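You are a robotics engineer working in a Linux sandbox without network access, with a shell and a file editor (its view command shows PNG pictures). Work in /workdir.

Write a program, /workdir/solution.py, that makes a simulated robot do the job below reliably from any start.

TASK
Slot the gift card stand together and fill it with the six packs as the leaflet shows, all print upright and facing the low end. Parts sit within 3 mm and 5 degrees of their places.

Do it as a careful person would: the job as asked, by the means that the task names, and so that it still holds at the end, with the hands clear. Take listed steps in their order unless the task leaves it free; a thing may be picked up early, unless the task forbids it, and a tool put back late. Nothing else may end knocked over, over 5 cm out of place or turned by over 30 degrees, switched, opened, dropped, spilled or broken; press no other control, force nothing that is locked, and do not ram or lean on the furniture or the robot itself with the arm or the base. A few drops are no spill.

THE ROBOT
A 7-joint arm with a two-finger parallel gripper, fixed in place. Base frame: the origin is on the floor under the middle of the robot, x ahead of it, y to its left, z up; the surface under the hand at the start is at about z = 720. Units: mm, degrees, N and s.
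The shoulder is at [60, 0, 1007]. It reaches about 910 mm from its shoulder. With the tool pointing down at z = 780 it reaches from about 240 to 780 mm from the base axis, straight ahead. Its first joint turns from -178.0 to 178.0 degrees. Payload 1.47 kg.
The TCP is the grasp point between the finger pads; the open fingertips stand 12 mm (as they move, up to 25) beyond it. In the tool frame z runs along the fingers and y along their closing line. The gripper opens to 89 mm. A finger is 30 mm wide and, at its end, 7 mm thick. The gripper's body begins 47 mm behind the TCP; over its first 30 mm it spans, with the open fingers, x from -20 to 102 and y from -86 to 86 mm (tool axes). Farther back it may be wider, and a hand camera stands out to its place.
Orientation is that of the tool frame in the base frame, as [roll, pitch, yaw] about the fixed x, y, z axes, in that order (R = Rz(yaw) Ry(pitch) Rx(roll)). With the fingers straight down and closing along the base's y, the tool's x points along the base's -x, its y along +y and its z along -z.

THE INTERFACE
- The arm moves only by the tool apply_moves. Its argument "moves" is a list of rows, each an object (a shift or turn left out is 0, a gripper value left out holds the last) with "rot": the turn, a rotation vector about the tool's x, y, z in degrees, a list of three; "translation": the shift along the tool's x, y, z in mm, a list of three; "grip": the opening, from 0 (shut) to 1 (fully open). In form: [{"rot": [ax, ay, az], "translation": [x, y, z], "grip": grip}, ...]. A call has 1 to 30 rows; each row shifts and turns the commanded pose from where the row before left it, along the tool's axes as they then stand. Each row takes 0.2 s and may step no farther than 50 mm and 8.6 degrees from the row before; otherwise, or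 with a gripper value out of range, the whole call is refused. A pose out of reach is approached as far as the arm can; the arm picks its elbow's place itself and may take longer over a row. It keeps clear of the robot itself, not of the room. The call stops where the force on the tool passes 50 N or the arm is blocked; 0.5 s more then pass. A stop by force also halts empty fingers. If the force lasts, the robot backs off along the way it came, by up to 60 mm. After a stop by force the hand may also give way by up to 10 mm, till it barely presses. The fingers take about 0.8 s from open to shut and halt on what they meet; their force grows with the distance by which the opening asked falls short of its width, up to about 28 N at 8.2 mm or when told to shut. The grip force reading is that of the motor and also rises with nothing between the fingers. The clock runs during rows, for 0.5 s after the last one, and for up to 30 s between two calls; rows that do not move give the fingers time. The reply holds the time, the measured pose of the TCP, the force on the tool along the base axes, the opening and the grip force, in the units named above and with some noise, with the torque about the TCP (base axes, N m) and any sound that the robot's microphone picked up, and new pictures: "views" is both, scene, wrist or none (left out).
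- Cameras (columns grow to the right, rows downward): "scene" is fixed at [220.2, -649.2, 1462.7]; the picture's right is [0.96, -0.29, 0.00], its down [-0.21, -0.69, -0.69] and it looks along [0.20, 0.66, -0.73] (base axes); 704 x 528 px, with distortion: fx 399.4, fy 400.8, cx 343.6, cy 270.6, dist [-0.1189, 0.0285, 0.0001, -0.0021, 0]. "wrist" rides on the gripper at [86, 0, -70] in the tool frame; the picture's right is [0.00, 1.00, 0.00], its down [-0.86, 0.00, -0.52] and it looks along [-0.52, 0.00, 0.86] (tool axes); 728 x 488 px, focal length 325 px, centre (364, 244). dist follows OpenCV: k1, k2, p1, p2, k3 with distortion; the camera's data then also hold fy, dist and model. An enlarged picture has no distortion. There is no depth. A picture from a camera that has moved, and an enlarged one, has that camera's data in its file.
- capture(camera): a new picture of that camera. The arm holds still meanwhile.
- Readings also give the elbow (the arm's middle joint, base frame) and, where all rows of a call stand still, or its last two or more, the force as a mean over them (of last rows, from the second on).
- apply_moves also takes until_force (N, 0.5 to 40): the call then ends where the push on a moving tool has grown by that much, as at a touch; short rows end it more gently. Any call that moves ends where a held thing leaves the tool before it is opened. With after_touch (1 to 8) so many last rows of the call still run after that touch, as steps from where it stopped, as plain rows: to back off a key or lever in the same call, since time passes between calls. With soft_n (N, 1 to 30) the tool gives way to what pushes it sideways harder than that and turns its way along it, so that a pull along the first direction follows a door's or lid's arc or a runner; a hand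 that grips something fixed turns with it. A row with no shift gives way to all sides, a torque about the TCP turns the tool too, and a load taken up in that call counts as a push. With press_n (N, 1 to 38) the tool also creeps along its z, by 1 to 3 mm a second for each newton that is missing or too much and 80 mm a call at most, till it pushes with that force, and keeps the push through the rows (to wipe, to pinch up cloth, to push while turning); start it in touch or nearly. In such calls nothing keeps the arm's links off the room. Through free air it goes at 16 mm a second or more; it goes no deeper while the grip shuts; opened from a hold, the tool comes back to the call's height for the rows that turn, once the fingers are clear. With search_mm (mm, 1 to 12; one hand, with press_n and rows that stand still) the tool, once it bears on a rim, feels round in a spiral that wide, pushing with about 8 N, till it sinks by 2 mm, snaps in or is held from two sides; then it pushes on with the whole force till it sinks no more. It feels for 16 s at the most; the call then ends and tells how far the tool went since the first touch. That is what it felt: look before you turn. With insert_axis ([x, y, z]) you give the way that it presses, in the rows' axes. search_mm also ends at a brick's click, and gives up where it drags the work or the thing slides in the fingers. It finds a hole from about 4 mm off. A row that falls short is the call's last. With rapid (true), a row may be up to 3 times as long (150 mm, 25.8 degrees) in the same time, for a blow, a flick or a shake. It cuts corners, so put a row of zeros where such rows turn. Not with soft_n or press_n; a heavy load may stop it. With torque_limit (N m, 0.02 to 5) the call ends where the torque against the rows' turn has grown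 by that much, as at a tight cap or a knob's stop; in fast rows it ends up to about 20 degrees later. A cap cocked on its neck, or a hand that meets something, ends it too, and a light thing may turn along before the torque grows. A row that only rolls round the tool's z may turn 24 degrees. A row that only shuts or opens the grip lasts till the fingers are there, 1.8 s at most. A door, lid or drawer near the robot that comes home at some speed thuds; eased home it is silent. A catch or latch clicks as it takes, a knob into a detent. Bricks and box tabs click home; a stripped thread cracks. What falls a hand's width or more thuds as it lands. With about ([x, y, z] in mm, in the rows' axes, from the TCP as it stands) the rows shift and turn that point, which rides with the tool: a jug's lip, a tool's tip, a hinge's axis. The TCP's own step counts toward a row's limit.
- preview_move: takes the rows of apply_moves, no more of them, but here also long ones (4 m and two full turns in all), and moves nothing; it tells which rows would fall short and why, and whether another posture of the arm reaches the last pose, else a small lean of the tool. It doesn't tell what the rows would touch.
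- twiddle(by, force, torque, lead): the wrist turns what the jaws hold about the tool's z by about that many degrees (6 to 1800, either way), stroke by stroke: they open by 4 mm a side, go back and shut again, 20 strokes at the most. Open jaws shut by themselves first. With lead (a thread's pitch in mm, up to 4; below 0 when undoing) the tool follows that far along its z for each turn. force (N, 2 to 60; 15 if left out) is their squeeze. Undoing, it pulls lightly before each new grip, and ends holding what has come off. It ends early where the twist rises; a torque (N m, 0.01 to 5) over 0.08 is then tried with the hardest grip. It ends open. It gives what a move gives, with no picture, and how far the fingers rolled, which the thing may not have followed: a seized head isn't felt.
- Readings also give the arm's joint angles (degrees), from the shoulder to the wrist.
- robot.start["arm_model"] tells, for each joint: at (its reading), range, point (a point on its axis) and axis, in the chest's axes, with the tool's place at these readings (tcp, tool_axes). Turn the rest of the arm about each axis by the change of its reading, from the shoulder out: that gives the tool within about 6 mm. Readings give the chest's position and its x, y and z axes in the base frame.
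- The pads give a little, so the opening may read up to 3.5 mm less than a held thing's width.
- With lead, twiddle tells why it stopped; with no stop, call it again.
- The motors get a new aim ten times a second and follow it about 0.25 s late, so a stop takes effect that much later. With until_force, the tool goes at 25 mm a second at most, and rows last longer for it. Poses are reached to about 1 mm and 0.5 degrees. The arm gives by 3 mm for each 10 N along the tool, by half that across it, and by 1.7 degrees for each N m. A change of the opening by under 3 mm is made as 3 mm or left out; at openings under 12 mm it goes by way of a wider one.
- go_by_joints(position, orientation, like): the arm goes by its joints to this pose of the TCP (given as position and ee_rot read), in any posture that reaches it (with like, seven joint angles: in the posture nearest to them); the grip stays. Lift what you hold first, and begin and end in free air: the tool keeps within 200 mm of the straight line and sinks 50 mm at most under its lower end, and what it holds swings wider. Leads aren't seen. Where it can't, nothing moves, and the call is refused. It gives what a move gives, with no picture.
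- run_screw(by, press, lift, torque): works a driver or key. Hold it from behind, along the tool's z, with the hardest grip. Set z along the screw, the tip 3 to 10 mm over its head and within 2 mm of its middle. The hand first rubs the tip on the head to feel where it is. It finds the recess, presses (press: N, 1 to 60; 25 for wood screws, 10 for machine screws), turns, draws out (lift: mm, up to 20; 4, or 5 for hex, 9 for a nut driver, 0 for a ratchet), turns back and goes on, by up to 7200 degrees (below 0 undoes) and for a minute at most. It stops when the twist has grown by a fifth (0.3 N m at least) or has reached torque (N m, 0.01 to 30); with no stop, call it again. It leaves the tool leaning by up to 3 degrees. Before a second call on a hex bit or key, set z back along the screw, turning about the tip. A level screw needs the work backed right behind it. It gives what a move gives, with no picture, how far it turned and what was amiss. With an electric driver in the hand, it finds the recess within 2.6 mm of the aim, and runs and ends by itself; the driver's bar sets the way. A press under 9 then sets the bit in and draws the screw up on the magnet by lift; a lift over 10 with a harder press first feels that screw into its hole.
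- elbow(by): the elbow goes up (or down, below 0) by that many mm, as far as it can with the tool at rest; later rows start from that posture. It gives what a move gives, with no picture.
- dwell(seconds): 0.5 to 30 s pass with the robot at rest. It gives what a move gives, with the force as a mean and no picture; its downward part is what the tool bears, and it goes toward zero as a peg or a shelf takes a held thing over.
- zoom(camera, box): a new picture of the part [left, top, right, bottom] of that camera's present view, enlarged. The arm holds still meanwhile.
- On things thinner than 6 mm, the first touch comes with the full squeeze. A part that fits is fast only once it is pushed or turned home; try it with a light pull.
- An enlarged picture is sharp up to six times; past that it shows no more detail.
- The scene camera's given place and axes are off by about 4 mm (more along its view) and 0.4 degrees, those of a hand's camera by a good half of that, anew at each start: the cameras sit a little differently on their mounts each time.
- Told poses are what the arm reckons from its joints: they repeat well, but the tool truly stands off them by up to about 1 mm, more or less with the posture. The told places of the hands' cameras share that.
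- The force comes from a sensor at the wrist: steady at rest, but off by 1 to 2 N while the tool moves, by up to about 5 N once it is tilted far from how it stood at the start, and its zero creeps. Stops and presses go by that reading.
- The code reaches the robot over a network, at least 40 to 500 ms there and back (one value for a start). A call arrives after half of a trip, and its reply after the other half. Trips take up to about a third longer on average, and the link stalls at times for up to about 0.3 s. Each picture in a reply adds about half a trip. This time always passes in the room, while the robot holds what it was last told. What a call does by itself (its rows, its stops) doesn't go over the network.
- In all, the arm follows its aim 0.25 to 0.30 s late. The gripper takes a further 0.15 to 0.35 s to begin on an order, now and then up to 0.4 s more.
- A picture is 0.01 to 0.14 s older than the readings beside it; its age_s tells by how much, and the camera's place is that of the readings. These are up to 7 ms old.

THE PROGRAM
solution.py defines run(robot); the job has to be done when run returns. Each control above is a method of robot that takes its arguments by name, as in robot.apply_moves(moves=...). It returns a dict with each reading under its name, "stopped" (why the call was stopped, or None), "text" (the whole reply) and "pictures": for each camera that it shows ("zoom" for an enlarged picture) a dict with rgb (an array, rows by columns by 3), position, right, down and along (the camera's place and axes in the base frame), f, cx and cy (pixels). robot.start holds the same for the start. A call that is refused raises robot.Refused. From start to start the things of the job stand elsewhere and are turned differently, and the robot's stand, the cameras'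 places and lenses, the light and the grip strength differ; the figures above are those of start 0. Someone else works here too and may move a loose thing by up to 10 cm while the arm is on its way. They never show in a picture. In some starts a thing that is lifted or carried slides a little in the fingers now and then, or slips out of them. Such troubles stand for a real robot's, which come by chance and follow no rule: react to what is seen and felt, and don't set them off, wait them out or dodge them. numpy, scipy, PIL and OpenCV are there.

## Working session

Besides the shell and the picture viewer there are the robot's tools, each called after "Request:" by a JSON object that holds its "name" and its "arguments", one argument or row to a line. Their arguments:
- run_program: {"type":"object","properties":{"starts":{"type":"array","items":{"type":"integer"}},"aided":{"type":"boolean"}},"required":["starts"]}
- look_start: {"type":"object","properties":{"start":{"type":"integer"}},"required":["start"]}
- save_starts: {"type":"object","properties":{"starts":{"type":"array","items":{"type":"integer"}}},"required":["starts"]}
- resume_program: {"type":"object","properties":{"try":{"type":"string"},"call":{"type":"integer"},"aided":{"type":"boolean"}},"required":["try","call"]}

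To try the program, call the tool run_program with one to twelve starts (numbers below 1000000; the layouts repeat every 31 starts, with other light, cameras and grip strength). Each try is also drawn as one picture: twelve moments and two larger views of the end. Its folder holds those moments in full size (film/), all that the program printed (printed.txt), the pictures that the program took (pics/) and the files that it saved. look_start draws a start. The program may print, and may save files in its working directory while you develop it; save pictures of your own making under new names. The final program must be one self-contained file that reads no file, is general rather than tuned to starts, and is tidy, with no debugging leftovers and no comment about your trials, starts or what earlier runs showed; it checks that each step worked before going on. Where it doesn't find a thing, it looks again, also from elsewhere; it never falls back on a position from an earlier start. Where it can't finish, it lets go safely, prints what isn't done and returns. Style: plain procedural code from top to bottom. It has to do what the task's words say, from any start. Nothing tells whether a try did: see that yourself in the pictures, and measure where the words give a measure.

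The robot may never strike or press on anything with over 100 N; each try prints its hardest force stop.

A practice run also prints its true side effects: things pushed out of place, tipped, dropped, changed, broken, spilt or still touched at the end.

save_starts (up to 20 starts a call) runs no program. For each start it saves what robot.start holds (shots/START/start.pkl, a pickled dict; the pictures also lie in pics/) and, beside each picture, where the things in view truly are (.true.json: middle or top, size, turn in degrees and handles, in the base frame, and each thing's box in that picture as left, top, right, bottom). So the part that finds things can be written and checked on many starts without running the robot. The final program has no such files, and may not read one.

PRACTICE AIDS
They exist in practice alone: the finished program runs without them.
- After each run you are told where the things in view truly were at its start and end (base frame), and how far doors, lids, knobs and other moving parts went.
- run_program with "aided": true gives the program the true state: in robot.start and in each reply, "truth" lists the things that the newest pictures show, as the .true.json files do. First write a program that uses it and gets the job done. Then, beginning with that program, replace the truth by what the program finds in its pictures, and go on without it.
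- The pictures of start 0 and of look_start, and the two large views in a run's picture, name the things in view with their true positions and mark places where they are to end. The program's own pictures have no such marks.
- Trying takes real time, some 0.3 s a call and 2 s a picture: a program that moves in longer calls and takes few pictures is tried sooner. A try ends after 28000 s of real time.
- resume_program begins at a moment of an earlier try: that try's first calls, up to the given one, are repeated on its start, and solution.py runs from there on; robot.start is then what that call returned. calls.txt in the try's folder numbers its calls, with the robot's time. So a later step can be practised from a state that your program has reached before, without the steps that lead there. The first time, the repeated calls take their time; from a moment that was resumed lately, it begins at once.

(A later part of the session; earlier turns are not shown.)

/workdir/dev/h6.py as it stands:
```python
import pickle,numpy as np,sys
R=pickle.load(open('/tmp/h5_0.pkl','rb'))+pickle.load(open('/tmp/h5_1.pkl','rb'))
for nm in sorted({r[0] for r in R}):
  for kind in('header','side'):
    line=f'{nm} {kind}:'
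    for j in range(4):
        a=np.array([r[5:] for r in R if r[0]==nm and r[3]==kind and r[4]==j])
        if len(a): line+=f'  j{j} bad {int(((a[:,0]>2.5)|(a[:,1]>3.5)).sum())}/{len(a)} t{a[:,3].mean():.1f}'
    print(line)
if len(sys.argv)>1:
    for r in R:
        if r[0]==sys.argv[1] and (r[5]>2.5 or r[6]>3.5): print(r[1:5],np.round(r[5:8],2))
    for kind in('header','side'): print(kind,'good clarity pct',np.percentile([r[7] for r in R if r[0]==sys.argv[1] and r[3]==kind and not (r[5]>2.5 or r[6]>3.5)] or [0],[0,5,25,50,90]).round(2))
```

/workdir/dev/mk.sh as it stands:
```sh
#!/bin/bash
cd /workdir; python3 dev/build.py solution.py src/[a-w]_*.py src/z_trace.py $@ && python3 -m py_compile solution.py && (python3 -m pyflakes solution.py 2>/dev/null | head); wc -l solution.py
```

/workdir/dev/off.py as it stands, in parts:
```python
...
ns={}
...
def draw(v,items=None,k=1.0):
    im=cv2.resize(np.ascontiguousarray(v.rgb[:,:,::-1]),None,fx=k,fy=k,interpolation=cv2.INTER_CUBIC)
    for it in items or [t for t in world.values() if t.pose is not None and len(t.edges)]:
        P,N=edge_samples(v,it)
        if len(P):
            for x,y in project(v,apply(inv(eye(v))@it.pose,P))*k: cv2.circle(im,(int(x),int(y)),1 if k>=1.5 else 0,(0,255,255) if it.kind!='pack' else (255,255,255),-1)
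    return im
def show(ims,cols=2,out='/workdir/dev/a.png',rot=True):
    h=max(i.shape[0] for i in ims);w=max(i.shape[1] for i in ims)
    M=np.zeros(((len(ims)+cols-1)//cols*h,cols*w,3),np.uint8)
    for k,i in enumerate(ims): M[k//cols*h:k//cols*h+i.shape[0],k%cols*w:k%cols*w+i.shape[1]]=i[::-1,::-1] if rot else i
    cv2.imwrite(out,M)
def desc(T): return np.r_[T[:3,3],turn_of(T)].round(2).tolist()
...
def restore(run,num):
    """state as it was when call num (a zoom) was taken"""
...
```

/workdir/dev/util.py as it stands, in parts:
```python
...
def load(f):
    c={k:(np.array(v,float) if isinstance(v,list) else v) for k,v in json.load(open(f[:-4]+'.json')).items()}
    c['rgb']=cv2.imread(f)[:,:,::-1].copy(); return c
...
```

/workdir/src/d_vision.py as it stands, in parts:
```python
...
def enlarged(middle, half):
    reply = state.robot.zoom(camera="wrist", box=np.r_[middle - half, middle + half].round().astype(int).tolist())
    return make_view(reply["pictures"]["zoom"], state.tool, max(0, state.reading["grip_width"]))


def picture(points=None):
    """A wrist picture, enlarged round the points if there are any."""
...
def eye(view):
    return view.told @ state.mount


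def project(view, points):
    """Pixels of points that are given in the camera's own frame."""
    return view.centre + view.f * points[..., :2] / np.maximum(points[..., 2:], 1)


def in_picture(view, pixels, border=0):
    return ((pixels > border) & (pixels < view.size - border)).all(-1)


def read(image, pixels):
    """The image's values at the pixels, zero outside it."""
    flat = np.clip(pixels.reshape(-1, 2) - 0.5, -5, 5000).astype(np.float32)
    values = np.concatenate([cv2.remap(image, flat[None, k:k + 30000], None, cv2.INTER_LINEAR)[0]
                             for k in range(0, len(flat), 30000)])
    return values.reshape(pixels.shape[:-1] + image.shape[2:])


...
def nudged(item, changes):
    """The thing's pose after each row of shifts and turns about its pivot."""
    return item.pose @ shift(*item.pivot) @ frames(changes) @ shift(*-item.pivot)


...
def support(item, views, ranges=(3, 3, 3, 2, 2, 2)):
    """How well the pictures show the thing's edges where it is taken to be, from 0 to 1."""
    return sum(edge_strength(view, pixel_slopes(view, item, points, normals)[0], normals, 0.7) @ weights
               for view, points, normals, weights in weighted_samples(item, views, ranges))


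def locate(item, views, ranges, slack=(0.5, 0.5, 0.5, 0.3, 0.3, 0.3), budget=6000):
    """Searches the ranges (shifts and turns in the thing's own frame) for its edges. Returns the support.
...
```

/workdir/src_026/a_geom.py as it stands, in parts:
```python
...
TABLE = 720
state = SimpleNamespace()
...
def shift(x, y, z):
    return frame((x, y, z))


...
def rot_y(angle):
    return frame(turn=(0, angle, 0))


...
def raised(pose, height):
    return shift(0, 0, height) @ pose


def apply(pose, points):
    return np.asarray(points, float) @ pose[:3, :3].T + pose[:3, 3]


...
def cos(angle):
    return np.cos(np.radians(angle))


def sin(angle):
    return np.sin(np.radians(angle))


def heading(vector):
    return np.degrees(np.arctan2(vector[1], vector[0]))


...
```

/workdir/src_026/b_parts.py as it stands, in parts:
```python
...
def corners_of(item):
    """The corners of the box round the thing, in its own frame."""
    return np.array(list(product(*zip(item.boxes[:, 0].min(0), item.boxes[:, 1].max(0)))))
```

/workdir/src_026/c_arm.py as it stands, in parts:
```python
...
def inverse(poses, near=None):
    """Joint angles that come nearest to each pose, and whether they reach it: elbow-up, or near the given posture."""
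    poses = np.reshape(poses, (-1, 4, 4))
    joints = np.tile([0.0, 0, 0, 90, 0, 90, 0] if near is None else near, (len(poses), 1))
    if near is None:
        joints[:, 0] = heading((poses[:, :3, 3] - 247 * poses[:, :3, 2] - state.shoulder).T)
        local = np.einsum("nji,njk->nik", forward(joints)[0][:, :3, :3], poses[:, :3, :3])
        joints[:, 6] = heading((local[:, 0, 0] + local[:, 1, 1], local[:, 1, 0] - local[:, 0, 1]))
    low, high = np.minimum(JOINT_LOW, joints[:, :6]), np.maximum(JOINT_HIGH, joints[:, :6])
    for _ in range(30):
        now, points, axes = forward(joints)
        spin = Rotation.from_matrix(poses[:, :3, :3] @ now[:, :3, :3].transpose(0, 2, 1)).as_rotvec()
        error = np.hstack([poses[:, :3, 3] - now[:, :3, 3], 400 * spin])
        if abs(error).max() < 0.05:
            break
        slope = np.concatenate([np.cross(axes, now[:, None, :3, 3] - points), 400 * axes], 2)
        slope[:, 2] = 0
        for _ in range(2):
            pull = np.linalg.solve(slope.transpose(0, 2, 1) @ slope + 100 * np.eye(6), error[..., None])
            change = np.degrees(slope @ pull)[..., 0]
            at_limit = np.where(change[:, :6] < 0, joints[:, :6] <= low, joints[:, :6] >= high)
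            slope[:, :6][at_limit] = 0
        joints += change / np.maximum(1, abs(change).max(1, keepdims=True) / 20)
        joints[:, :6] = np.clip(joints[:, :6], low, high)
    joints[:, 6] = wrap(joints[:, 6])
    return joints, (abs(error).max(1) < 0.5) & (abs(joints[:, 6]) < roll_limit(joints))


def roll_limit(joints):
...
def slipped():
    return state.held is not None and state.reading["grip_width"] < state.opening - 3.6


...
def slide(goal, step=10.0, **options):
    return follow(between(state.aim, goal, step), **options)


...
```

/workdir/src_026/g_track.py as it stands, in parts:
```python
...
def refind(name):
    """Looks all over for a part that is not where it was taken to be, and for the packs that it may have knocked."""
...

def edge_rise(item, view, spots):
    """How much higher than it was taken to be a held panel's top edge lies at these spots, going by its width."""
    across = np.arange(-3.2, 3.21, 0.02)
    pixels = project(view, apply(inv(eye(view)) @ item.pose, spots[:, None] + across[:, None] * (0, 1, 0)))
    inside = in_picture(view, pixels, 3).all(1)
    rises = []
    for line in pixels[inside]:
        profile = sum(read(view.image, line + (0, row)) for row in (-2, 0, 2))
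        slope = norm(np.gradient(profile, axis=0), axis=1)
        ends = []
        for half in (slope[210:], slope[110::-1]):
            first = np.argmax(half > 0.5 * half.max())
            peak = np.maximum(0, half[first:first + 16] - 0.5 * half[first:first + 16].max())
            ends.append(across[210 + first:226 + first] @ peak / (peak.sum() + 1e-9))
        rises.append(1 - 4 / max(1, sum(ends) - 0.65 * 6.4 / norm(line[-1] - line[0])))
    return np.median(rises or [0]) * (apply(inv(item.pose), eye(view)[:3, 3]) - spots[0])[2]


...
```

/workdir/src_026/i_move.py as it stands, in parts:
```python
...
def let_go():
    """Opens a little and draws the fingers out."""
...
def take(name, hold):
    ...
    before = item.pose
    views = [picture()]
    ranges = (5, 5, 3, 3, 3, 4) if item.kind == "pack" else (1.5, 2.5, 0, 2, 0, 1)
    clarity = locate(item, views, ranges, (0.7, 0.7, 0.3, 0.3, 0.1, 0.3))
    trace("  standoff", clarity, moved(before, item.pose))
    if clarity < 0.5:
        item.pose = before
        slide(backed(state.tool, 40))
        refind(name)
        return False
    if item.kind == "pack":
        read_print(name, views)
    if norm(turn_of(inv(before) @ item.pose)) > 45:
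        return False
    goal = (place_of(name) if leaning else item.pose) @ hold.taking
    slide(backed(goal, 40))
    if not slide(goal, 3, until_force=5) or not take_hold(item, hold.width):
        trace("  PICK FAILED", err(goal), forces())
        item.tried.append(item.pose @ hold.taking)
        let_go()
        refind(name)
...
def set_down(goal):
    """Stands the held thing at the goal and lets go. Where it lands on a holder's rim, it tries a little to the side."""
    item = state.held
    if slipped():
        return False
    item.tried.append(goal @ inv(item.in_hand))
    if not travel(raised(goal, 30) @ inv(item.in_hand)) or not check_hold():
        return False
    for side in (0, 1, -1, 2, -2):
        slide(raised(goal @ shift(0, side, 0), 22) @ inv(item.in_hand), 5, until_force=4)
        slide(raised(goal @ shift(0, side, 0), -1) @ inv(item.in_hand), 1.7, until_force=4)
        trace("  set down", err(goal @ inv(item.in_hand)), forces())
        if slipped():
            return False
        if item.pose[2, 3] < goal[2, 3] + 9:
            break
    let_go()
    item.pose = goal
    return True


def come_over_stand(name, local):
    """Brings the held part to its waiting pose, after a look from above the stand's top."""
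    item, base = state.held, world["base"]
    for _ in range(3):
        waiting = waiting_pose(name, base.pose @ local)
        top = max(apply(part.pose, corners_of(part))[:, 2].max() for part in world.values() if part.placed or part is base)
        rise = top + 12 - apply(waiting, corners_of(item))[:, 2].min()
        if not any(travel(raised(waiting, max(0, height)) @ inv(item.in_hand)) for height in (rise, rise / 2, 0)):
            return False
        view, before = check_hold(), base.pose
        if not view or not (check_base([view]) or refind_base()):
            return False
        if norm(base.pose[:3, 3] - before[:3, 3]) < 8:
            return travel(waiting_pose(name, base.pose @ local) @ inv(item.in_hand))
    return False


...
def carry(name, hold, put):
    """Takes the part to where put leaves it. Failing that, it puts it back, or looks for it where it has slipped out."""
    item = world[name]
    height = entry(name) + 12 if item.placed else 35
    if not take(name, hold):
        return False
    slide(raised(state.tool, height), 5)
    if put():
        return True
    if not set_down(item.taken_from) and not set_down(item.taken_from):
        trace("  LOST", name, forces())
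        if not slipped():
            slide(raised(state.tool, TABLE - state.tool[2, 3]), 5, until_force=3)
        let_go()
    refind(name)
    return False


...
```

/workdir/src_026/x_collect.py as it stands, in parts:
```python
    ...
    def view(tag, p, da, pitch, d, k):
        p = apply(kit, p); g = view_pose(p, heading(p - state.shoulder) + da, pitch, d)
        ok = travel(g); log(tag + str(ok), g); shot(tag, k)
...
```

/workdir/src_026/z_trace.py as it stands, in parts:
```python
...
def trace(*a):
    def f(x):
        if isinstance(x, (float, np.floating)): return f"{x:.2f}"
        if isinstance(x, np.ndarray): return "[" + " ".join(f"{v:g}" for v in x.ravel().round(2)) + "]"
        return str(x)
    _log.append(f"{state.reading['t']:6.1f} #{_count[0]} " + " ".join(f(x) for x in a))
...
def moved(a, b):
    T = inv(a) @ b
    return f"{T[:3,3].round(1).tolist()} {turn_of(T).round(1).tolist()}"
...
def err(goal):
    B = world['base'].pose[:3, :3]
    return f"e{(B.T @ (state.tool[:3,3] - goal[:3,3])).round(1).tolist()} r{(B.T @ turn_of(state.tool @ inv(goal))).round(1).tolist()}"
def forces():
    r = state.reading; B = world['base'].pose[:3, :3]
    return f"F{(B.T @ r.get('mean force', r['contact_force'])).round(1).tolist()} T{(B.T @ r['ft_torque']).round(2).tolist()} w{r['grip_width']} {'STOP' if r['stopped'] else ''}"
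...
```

View /workdir/dev/a.png

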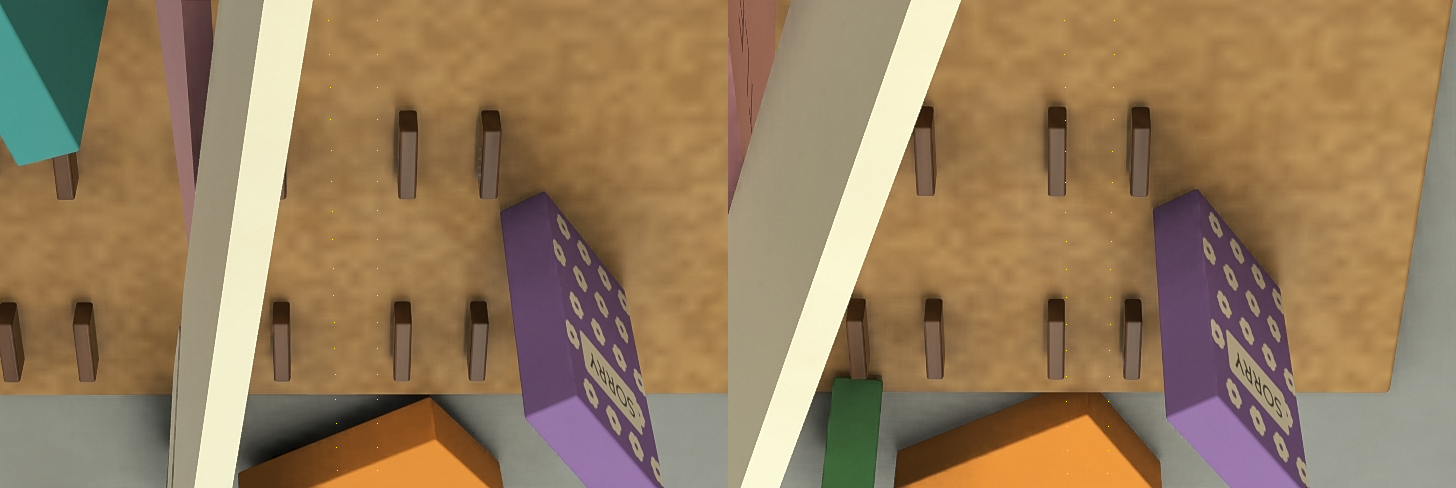

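```bash
cd /workdir; python3 - <<'EOF'
s=open('src/g_track.py').read()
i=s.index('def edge_rise(')
s=s[:i]+'''# ---------------------------------------------------------------- checking the hold

def first_break(view, starts, way, length):
    """How many pixels along the way from each start the colour first changes sharply; NaN where it does not."""
    offsets = np.arange(-1, length, 0.25)
    pixels = starts[:, None] + offsets[:, None] * way
    colour = sum(read(view.image, pixels + side * way[::-1] * (1, -1)) for side in (-1.5, 0, 1.5))
    steps = norm(colour[:, 8:] - colour[:, :-8], axis=2) / colour[:, :1].mean(2).clip(1)
    steps, offsets = steps * in_picture(view, pixels[:, 4:-4], 3), offsets[4:-4]
    near = steps * (abs(offsets - offsets[(steps > 0.1).argmax(1), None] - 1.5) < 2.5)
    weights = np.maximum(0, near - 0.7 * near.max(1, keepdims=True)) + 1e-12
    return np.where(steps.max(1) > 0.1, weights @ offsets / weights.sum(1), np.nan)


def rim_points(item, view, spots):
    """Where a held panel's rim lies on the sight lines through these spots of its own frame, going by its width."""
    to_camera = inv(eye(view)) @ item.pose
    seen = apply(to_camera, np.vstack([spots + (0, y, 0) for y in (-1, 0, 1)]))
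    assumed = 4 * view.f / seen[:, 2]
    width = sum(first_break(view, project(view, seen), np.array([way, 0]), 1.3 * assumed.max()) for way in (1, -1))
    ratio = assumed / np.maximum(1, width - 0.65)
    return apply(inv(to_camera), seen * ratio[:, None])[(ratio > 0.5) & (ratio < 1.8)]


def in_plane(item, change):
    """A panel's pose after a shift along it, one up it and a turn in its plane."""
    return nudged(item, np.array([[change[0], 0, change[1], 0, change[2], 0]]))[0]


def follow_droop(item):
    """Follows a low panel, which shows only its top edge: it sinks and droops by its weight, or is tipped up."""
    top = item.boxes[:, 1, 2].max()
    spots = np.array([(np.sign(item.pivot[0]) * x, 0, top) for x in range(10, 31)])
    rim = rim_points(item, picture(apply(item.pose, spots)), spots)
    rise = np.median(rim[:, 2]) - top if len(rim) > 15 else 0
    trace("  rise", rise, len(rim))
    if abs(rise) > 2.5:
        sinking = 0.45 * min(0, rise)
        item.pose = in_plane(item, (0, sinking, np.degrees((rise - sinking) / (item.pivot[0] - spots[:, 0].mean()))))


def follow_header(item, views, by_foot):
    """Follows the header, which is seen edge on, by the width of its rim and by where that ends below."""
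    to_camera = inv(eye(views[0])) @ item.pose
    lens = inv(to_camera)[:3, 3]
    side = np.sign(lens[0])
    foot = np.array([90 * side, 0, 0])
    angles = np.arange(heading((abs(lens[0]) - 90, lens[2] - 152)) - 8, 64)
    spots = lens * (1, 0, 1) - 90 * np.c_[side * cos(angles), 0 * angles, sin(angles)]
    rim = np.vstack([rim_points(item, view, spots) for view in views])
    start, end = project(views[0], apply(to_camera, [foot + (0, 0, 70), foot]))
    down = (end - start) / norm(end - start)
    length = first_break(views[0], start[None], down, 300)[0]

    def misfit(change):
        pose = in_plane(item, change)
        local = apply(inv(pose) @ item.pose, rim)
        overshoot = (project(views[0], apply(inv(eye(views[0])) @ pose, foot)) - start) @ down - length
        return np.r_[np.maximum(side * local[:, 0] - 90, local[:, 2] - 152), change / 20,
                     np.full(30 * by_foot, np.nan_to_num(overshoot) / 3)]

    change = least_squares(misfit, least_squares(misfit, np.zeros(3), loss="soft_l1").x, loss="cauchy").x
    trace("  rim", len(rim), length, change, np.mean(abs(misfit(change)) < 1.5))
    item.pose = in_plane(item, change)


def follow_slide(item, views, sliding):
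    """Follows a side panel or a pack by its edges, with wider searches unless it plainly sits as it did."""
    before, corners = item.pose, corners_of(item)
    fits = [(0.35, before)]
    for way, turn in ((8, 7), (28, 0), (28, 8), (20, 25)):
        ranges = np.r_[way if item.kind == "pack" else way / 3, way, way, turn, turn, turn]
        item.pose = before
        locate(item, views, sliding * ranges, ~sliding * 0.35, 40000)
        locate(item, views, ~sliding * (1, 1, 1, 0.5, 0.5, 0.5), sliding * 0.5)
        fits.append((support(item, views, sliding * 8) + 0.03 * (way == 8), item.pose))
        trace("  hold", fits[-1][0], moved(before @ shift(*item.pivot), item.pose @ shift(*item.pivot)))
        if fits[-1][0] > 0.64 and abs(apply(inv(before) @ item.pose, corners) - corners).max() < 3:
            break
    item.pose = max(fits, key=lambda fit: fit[0])[1]


def check_hold():
    """Measures how the held thing sits in the fingers. Returns the picture, or None where the thing is gone."""
    item, size = state.held, state.whole_view.size
    if slipped():
        return None
    views = [picture()]
    if item.kind in ("side", "header"):
        views += [enlarged(size * (0.5, row), size / 4) for row in (0.25, 0.75)]
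    across = abs(item.in_hand[1, :3]) > 0.7
    sliding = np.r_[~across, across]
    if item.kind == "header":
        follow_header(item, views[1:], False)
    locate(item, views, ~sliding * (2, 2, 2, 1, 1, 1), np.zeros(6))
    if item.kind == "header":
        follow_header(item, views[1:], True)
        locate(item, views, ~sliding * (1, 1, 1, 0.5, 0.5, 0.5), np.zeros(6))
    elif item.kind in ("divider", "front"):
        follow_droop(item)
    else:
        follow_slide(item, views, sliding)
    item.in_hand = inv(state.tool) @ item.pose
    return views[0]


'''
open('src/g_track.py','w').write(s)
EOF
cd dev; cat > hv.py <<'EOF'
ns['trace']=lambda *a:None
def fitN(item,views):
    it=iter(views); ns['picture']=lambda *a:next(it); ns['enlarged']=lambda *a:next(it); ns['slipped']=lambda:False
    state.whole_view=views[0]; ns['check_hold']()
    return support(item,views)
EOF
export OMP_NUM_THREADS=1; time (python3 h5.py 0 N 1 header & python3 h5.py 1 N 1 header; wait); python3 h6.py N
```

```text
N header:  j0 bad 0/30 t0.8  j1 bad 0/30 t0.7  j2 bad 0/30 t0.7  j3 bad 0/30 t0.7
N side:
header good clarity pct [0.68 0.7  0.73 0.76 0.79]
side good clarity pct [0. 0. 0. 0. 0.]
real	0m42.935s
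user	1m24.688s
sys	0m0.283s
```

```bash
cd /workdir/dev; cat > h14.py <<'EOF'
"""sides and packs: fit from the recorded prior against the truth, then from perturbed priors against that fit"""
from off import *
exec(open('hv.py').read())
part=int(sys.argv[1]); kind=sys.argv[2]; every=int(sys.argv[3]); k=0; m=0; stats=np.zeros((4,2),int)
for d in sorted(glob.glob('/workdir/runs/02[2-6]*')):
    run=os.path.basename(d)
    if run in('025_start17',): continue
    shots=pickle.load(open(d+'/shots.pkl','rb'))
    for n in sorted(shots):
        s=shots[n]
        if not s['held'] or n-1 in shots and shots[n-1]['held']: continue
        it=SimpleNamespace(**s['world'][s['held'][0]])
        if it.kind!=kind or kind=='side' and n+2 not in shots: continue
        mid=corners_of(it).mean(0); c=apply(it.pose,mid)
        ts=[t for t in s['truth'] or [] if kind in t['name']]
        if not ts: continue
        t=min(ts,key=lambda t:norm(t['centre']-c)); k+=1
        if norm(t['centre']-c)<4.5 and k%every or norm(t['centre']-c)>40: continue
        m+=1
        if m%2!=part: continue
        vs=[restore(run,j) for j in ((n+2,n+1,n) if kind=='side' else (n,))][::-1]
        it=state.held; p0=it.pose.copy(); piv=it.pivot.copy(); rng=np.random.default_rng(k)
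        cl=fitN(it,vs); ref=it.pose.copy(); e=norm(apply(ref,mid)-t['centre'])
        stats[0]+=(e>3,1)
        if e>3: print(run,n,'truth err',round(e,1),'slide',round(norm(t['centre']-c),1),round(float(cl),2),flush=True); continue
        H=inv(state.tool)@ref; pv=apply(inv(state.tool)@p0,piv)
        for j,(dx,dz,a) in enumerate(((rng.uniform(-5,5),rng.uniform(8,18),0),(rng.uniform(-3,3),rng.uniform(3,8),rng.uniform(-9,9)),(rng.uniform(-6,6),rng.uniform(10,22),rng.uniform(-7,7)))):
            it.in_hand=shift(*pv)@shift(dx,0,-dz)@rot_y(a)@shift(*-pv)@H; it.pose=state.tool@it.in_hand; it.pivot=apply(inv(it.in_hand),pv)
            cl=fitN(it,vs); e=abs(apply(inv(ref)@it.pose,corners_of(it))-corners_of(it)).max()
            stats[j+1]+=(e>3,1)
            if e>3: print(run,n,j+1,np.round((dx,dz,a)),'err',round(e,1),round(float(cl),2),flush=True)
print(kind,stats.tolist())
EOF
export OMP_NUM_THREADS=1; time (python3 h14.py 0 pack 40 & python3 h14.py 1 pack 40; wait)
```

```text
022_start1 40 2 [-2.  8. -3.] err 6.5 0.65
022_start12 323 1 [ 5. 16.  0.] err 26.2 0.59
022_start12 321 3 [ 5. 16. -2.] err 12.2 0.55
024_start1 334 1 [4. 9. 0.] err 8.1 0.85
022_start6 301 1 [2. 8. 0.] err 4.4 0.63
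022_start6 301 2 [-3.  6.  2.] err 6.2 0.63
024_start1 334 3 [ 1. 17. -2.] err 8.5 0.85
022_start6 301 3 [-3. 18.  4.] err 4.7 0.63
024_start23 333 1 [ 1. 14.  0.] err 5.6 0.7
024_start14 377 1 [ 5. 16.  0.] err 11.7 0.61
024_start14 377 2 [1. 6. 5.] err 6.0 0.58
024_start29 286 1 [ 1. 15.  0.] err 3.6 0.74
025_start19 370 1 [ 5. 15.  0.] err 7.3 0.67
025_start19 370 2 [2. 7. 6.] err 9.5 0.66
026_start30 389 truth err 3.6 slide 2.7 0.74
026_start34 364 2 [-1.  8.  4.] err 6.8 0.63
026_start34 364 3 [-2. 16.  6.] err 10.5 0.56
026_start38 542 3 [-3. 18. -3.] err 29.3 0.7
026_start49 362 3 [ 1. 16.  1.] err 8.8 0.71
026_start52 54 truth err 5.4 slide 15.0 0.66
pack [[2, 13], [4, 11], [2, 11], [4, 11]]
026_start38 589 3 [ 1. 19.  3.] err 25.0 0.54
026_start49 390 truth err 3.9 slide 9.8 0.62
pack [[1, 13], [3, 12], [3, 12], [3, 12]]
real	0m40.923s
user	1m13.669s
sys	0m0.556s
```

```bash
cd /workdir/dev; cat > h15.py <<'EOF'
from off import *
exec(open('hv.py').read())
ims=[]
for run,n,(dx,dz,a) in (('022_start12',323,(5,16,0)),('024_start1',334,(4,9,0)),('024_start14',377,(5,16,0)),('025_start19',370,(2,7,6)),('026_start38',542,(-3,18,-3)),('026_start52',54,(0,0,0))):
    vs=[restore(run,n)]; it=state.held; p0=it.pose.copy(); piv=it.pivot.copy()
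    c0=fitN(it,vs); ref=it.pose.copy(); s0=support(it,vs,np.array([0,8,8,8,0,0])); a0=draw(vs[0],[it],1)
    H=inv(state.tool)@ref; pv=apply(inv(state.tool)@p0,piv)
    it.in_hand=shift(*pv)@shift(dx,0,-dz)@rot_y(a)@shift(*-pv)@H; it.pose=state.tool@it.in_hand; it.pivot=apply(inv(it.in_hand),pv)
    c1=fitN(it,vs); print(run,n,np.round([c0,s0,c1,support(it,vs,np.array([0,8,8,8,0,0]))],2),desc(inv(ref)@it.pose))
    ims+=[a0[:,180:550],draw(vs[0],[it],1)[:,180:550]]
show(ims,4)
EOF
python3 h15.py
```

```text
022_start12 323 [0.7  0.7  0.59 0.66] [-2.12, -6.85, 0.57, -25.73, 0.07, 0.06]
024_start1 334 [0.89 0.89 0.85 0.85] [1.43, 5.52, -1.31, 0.9, 0.24, 0.48]
024_start14 377 [0.79 0.78 0.61 0.64] [-3.09, -10.5, 4.27, -1.63, 0.53, 0.09]
025_start19 370 [0.74 0.75 0.66 0.7 ] [0.37, -1.46, -0.12, -10.47, 0.27, 0.28]
026_start38 542 [0.8  0.81 0.77 0.76] [0.13, 24.57, 28.18, 2.87, 0.09, 0.01]
026_start52 54 [0.66 0.69 0.67 0.7 ] [0.05, 0.26, 0.28, 0.06, -0.38, 0.31]
```

View /workdir/dev/a.png

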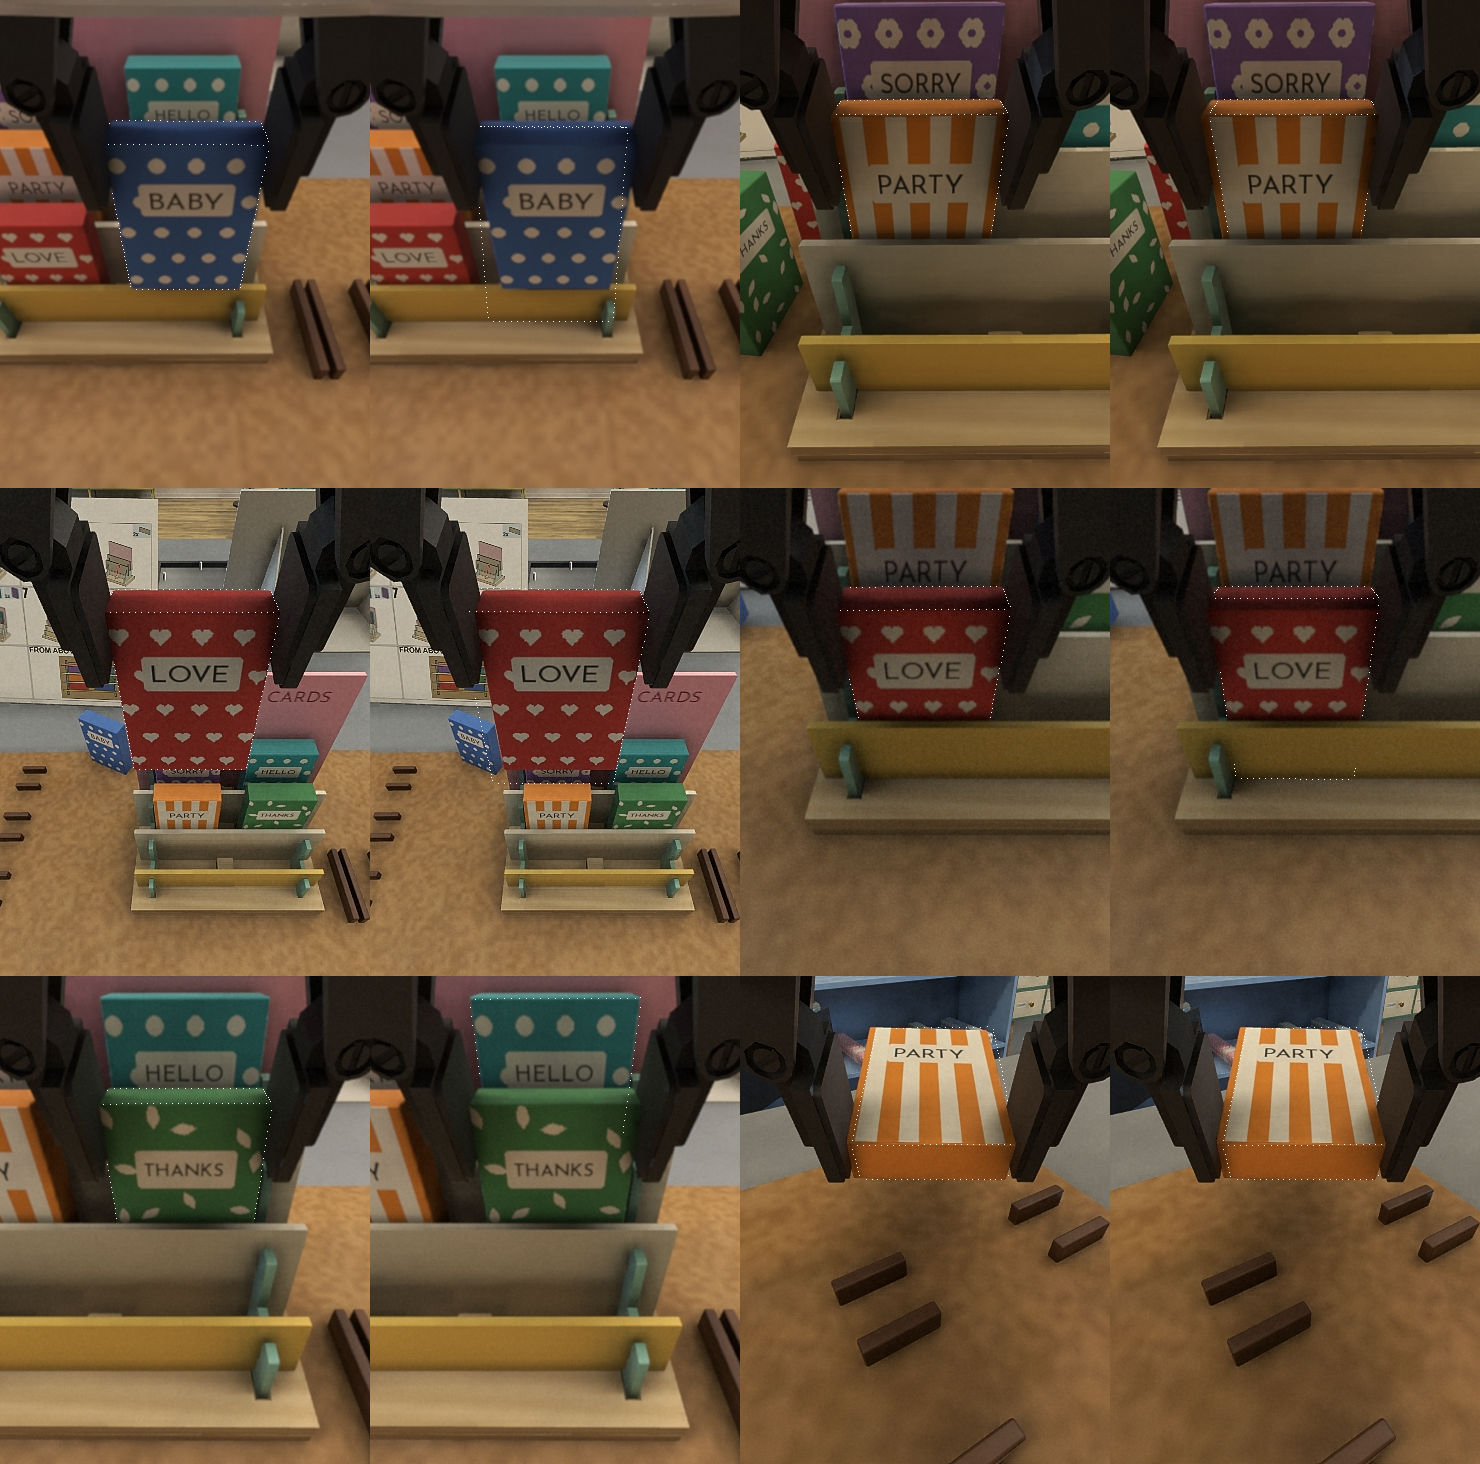

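```bash
cd /workdir; python3 - <<'EOF'
s=open('src/g_track.py').read()
i=s.index('def follow_slide(')
s=s[:i]+'''def follow_slide(item, views, sliding):
    """Follows a side panel or a pack by its edges, with wider searches unless it plainly sits as it did."""
    before, corners = item.pose, corners_of(item)
    fits = [(0.35, before)]
    for sinking, way, turn in ((0, 6, 6), (12, 17, 0), (12, 17, 9), (6, 14, 25)):
        item.pose = raised(before, -sinking)
        if not sinking:
            locate(item, views, ~sliding * (2, 2, 2, 1, 1, 1), np.zeros(6))
        ranges = sliding * np.r_[way if item.kind == "pack" else way / 2, way, way, turn, turn, turn]
        locate(item, views, ranges + ~sliding * np.repeat((2 * bool(sinking), 0), 3), ~sliding * 0.35, 60000)
        locate(item, views, ~sliding * (1, 1, 1, 0.7, 0.7, 0.7), sliding * 0.5)
        fits.append((support(item, views, sliding * 8) + 0.03 * (not sinking), item.pose))
        trace("  hold", fits[-1][0], moved(before @ shift(*item.pivot), item.pose @ shift(*item.pivot)))
        if fits[-1][0] > 0.66 and abs(apply(inv(before) @ item.pose, corners) - corners).max() < 3:
            break
    item.pose = max(fits, key=lambda fit: fit[0])[1]


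def check_hold():
    """Measures how the held thing sits in the fingers. Returns the picture, or None where the thing is gone."""
    item, size = state.held, state.whole_view.size
    if slipped():
        return None
    views = [picture()]
    if item.kind in ("side", "header"):
        views += [enlarged(size * (0.5, row), size / 4) for row in (0.25, 0.75)]
    across = abs(item.in_hand[1, :3]) > 0.7
    sideways = np.r_[across, ~across] * (2, 2, 2, 1, 1, 1)
    if item.kind == "header":
        for by_foot in (False, True):
            follow_header(item, views[1:], by_foot)
            locate(item, views, sideways, np.zeros(6))
    elif item.kind in ("divider", "front"):
        locate(item, views, sideways, np.zeros(6))
        follow_droop(item)
    else:
        follow_slide(item, views, sideways == 0)
    item.in_hand = inv(state.tool) @ item.pose
    return views[0]


'''
open('src/g_track.py','w').write(s)
EOF
cd dev; export OMP_NUM_THREADS=1; time (python3 h14.py 0 pack 20 & python3 h14.py 1 pack 20; wait)
```

```text
022_start2 346 truth err 3.0 slide 1.7 0.75
022_start6 301 1 [2. 8. 0.] err 3.9 0.63
022_start6 301 2 [-3.  6.  2.] err 6.5 0.63
022_start6 301 3 [-3. 18.  4.] err 6.8 0.63
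024_start4 308 1 [ 4. 10.  0.] err 7.2 0.69
024_start4 308 2 [ 2.  8. -3.] err 3.2 0.78
024_start4 308 3 [ 3. 17.  7.] err 3.2 0.78
026_start30 389 truth err 3.6 slide 2.7 0.75
pack [[1, 20], [0, 19], [0, 19], [0, 19]]
026_start49 390 2 [ 2.  7. -5.] err 3.6 0.82
pack [[1, 21], [2, 20], [3, 20], [2, 20]]
real	1m20.261s
user	2m29.408s
sys	0m1.088s
```

```bash
cd /workdir/dev; export OMP_NUM_THREADS=1; time (python3 h14.py 0 side 6 & python3 h14.py 1 side 6; wait)
```

```text
side [[0, 23], [0, 23], [0, 23], [0, 23]]
side [[0, 24], [0, 24], [0, 24], [0, 24]]
real	9m16.353s
user	17m52.994s
sys	0m6.789s
```

```bash
cd /workdir; python3 - <<'EOF'
s=open('src/i_move.py').read()
a=s.index('    for side in (0, 1, -1, 2, -2):'); b=s.index('def come_over_stand')
s=s[:a]+'''    height = 22
    for side in (0, 1, -1, 2, -2):
        down = goal @ shift(0, side, 0) @ inv(item.in_hand)
        slide(raised(down, height), 5, until_force=4)
        slide(raised(down, -1), 1.7, until_force=4)
        trace("  set down", err(goal @ inv(item.in_hand)), forces())
        if slipped():
            return False
        height = item.pose[2, 3] - goal[2, 3] + 6
        if height < 13:
            let_go()
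            item.pose = goal
            return True
        slide(raised(state.tool, 6))
    return False


'''+s[b:]
a=s.index('    if put():\n        return True\n'); b=s.index('    refind(name)\n    return False\n\n\ndef nudge')
s=s[:a]+'''    for _ in range(2):
        if put():
            return True
        if set_down(item.taken_from):
            break
    else:
        trace("  LOST", name, forces())
        if not slipped():
            slide(raised(state.tool, TABLE - state.tool[2, 3]), 5, until_force=3)
        let_go()
'''+s[b:]
open('src/i_move.py','w').write(s)
EOF
grep -n "def carry" -A26 src/i_move.py; grep -n "def set_down" -A28 src/i_move.py; bash dev/mk.sh
```

```text
186:def carry(name, hold, put):
187-    """Takes the part to where put leaves it. Failing that, it puts it back, or looks for it where it has slipped out."""
188-    item = world[name]
189-    height = entry(name) + 12 if item.placed else 35
190-    if not take(name, hold):
191-        return False
192-    slide(raised(state.tool, height), 5)
193-    for _ in range(2):
194-        if put():
195-            return True
196-        if set_down(item.taken_from):
197-            break
198-    else:
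199-        trace("  LOST", name, forces())
200-        if not slipped():
201-            slide(raised(state.tool, TABLE - state.tool[2, 3]), 5, until_force=3)
202-        let_go()
203-    refind(name)
204-    return False
205-
206-
207-def nudge(name, hold):
208-    """Shifts a part that sits off centre in the stand; the header takes leaning side panels along."""
209-    item, way = world[name], misplacement(name)
210-    item.nudges += 1
211-    trace("NUDGE", name, way)
212-    if take(name, hold):
67:def set_down(goal):
68-    """Stands the held thing at the goal and lets go. Where it lands on a holder's rim, it tries a little to the side."""
69-    item = state.held
70-    if slipped():
71-        return False
72-    item.tried.append(goal @ inv(item.in_hand))
73-    if not travel(raised(goal, 30) @ inv(item.in_hand)) or not check_hold():
74-        return False
75-    height = 22
76-    for side in (0, 1, -1, 2, -2):
77-        down = goal @ shift(0, side, 0) @ inv(item.in_hand)
78-        slide(raised(down, height), 5, until_force=4)
79-        slide(raised(down, -1), 1.7, until_force=4)
80-        trace("  set down", err(goal @ inv(item.in_hand)), forces())
81-        if slipped():
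82-            return False
83-        height = item.pose[2, 3] - goal[2, 3] + 6
84-        if height < 13:
85-            let_go()
86-            item.pose = goal
87-            return True
88-        slide(raised(state.tool, 6))
89-    return False
90-
91-
92-def come_over_stand(name, local):
93-    """Brings the held part to its waiting pose, after a look from above the stand's top."""
94-    item, base = state.held, world["base"]
95-    for _ in range(3):
1750 solution.py
```

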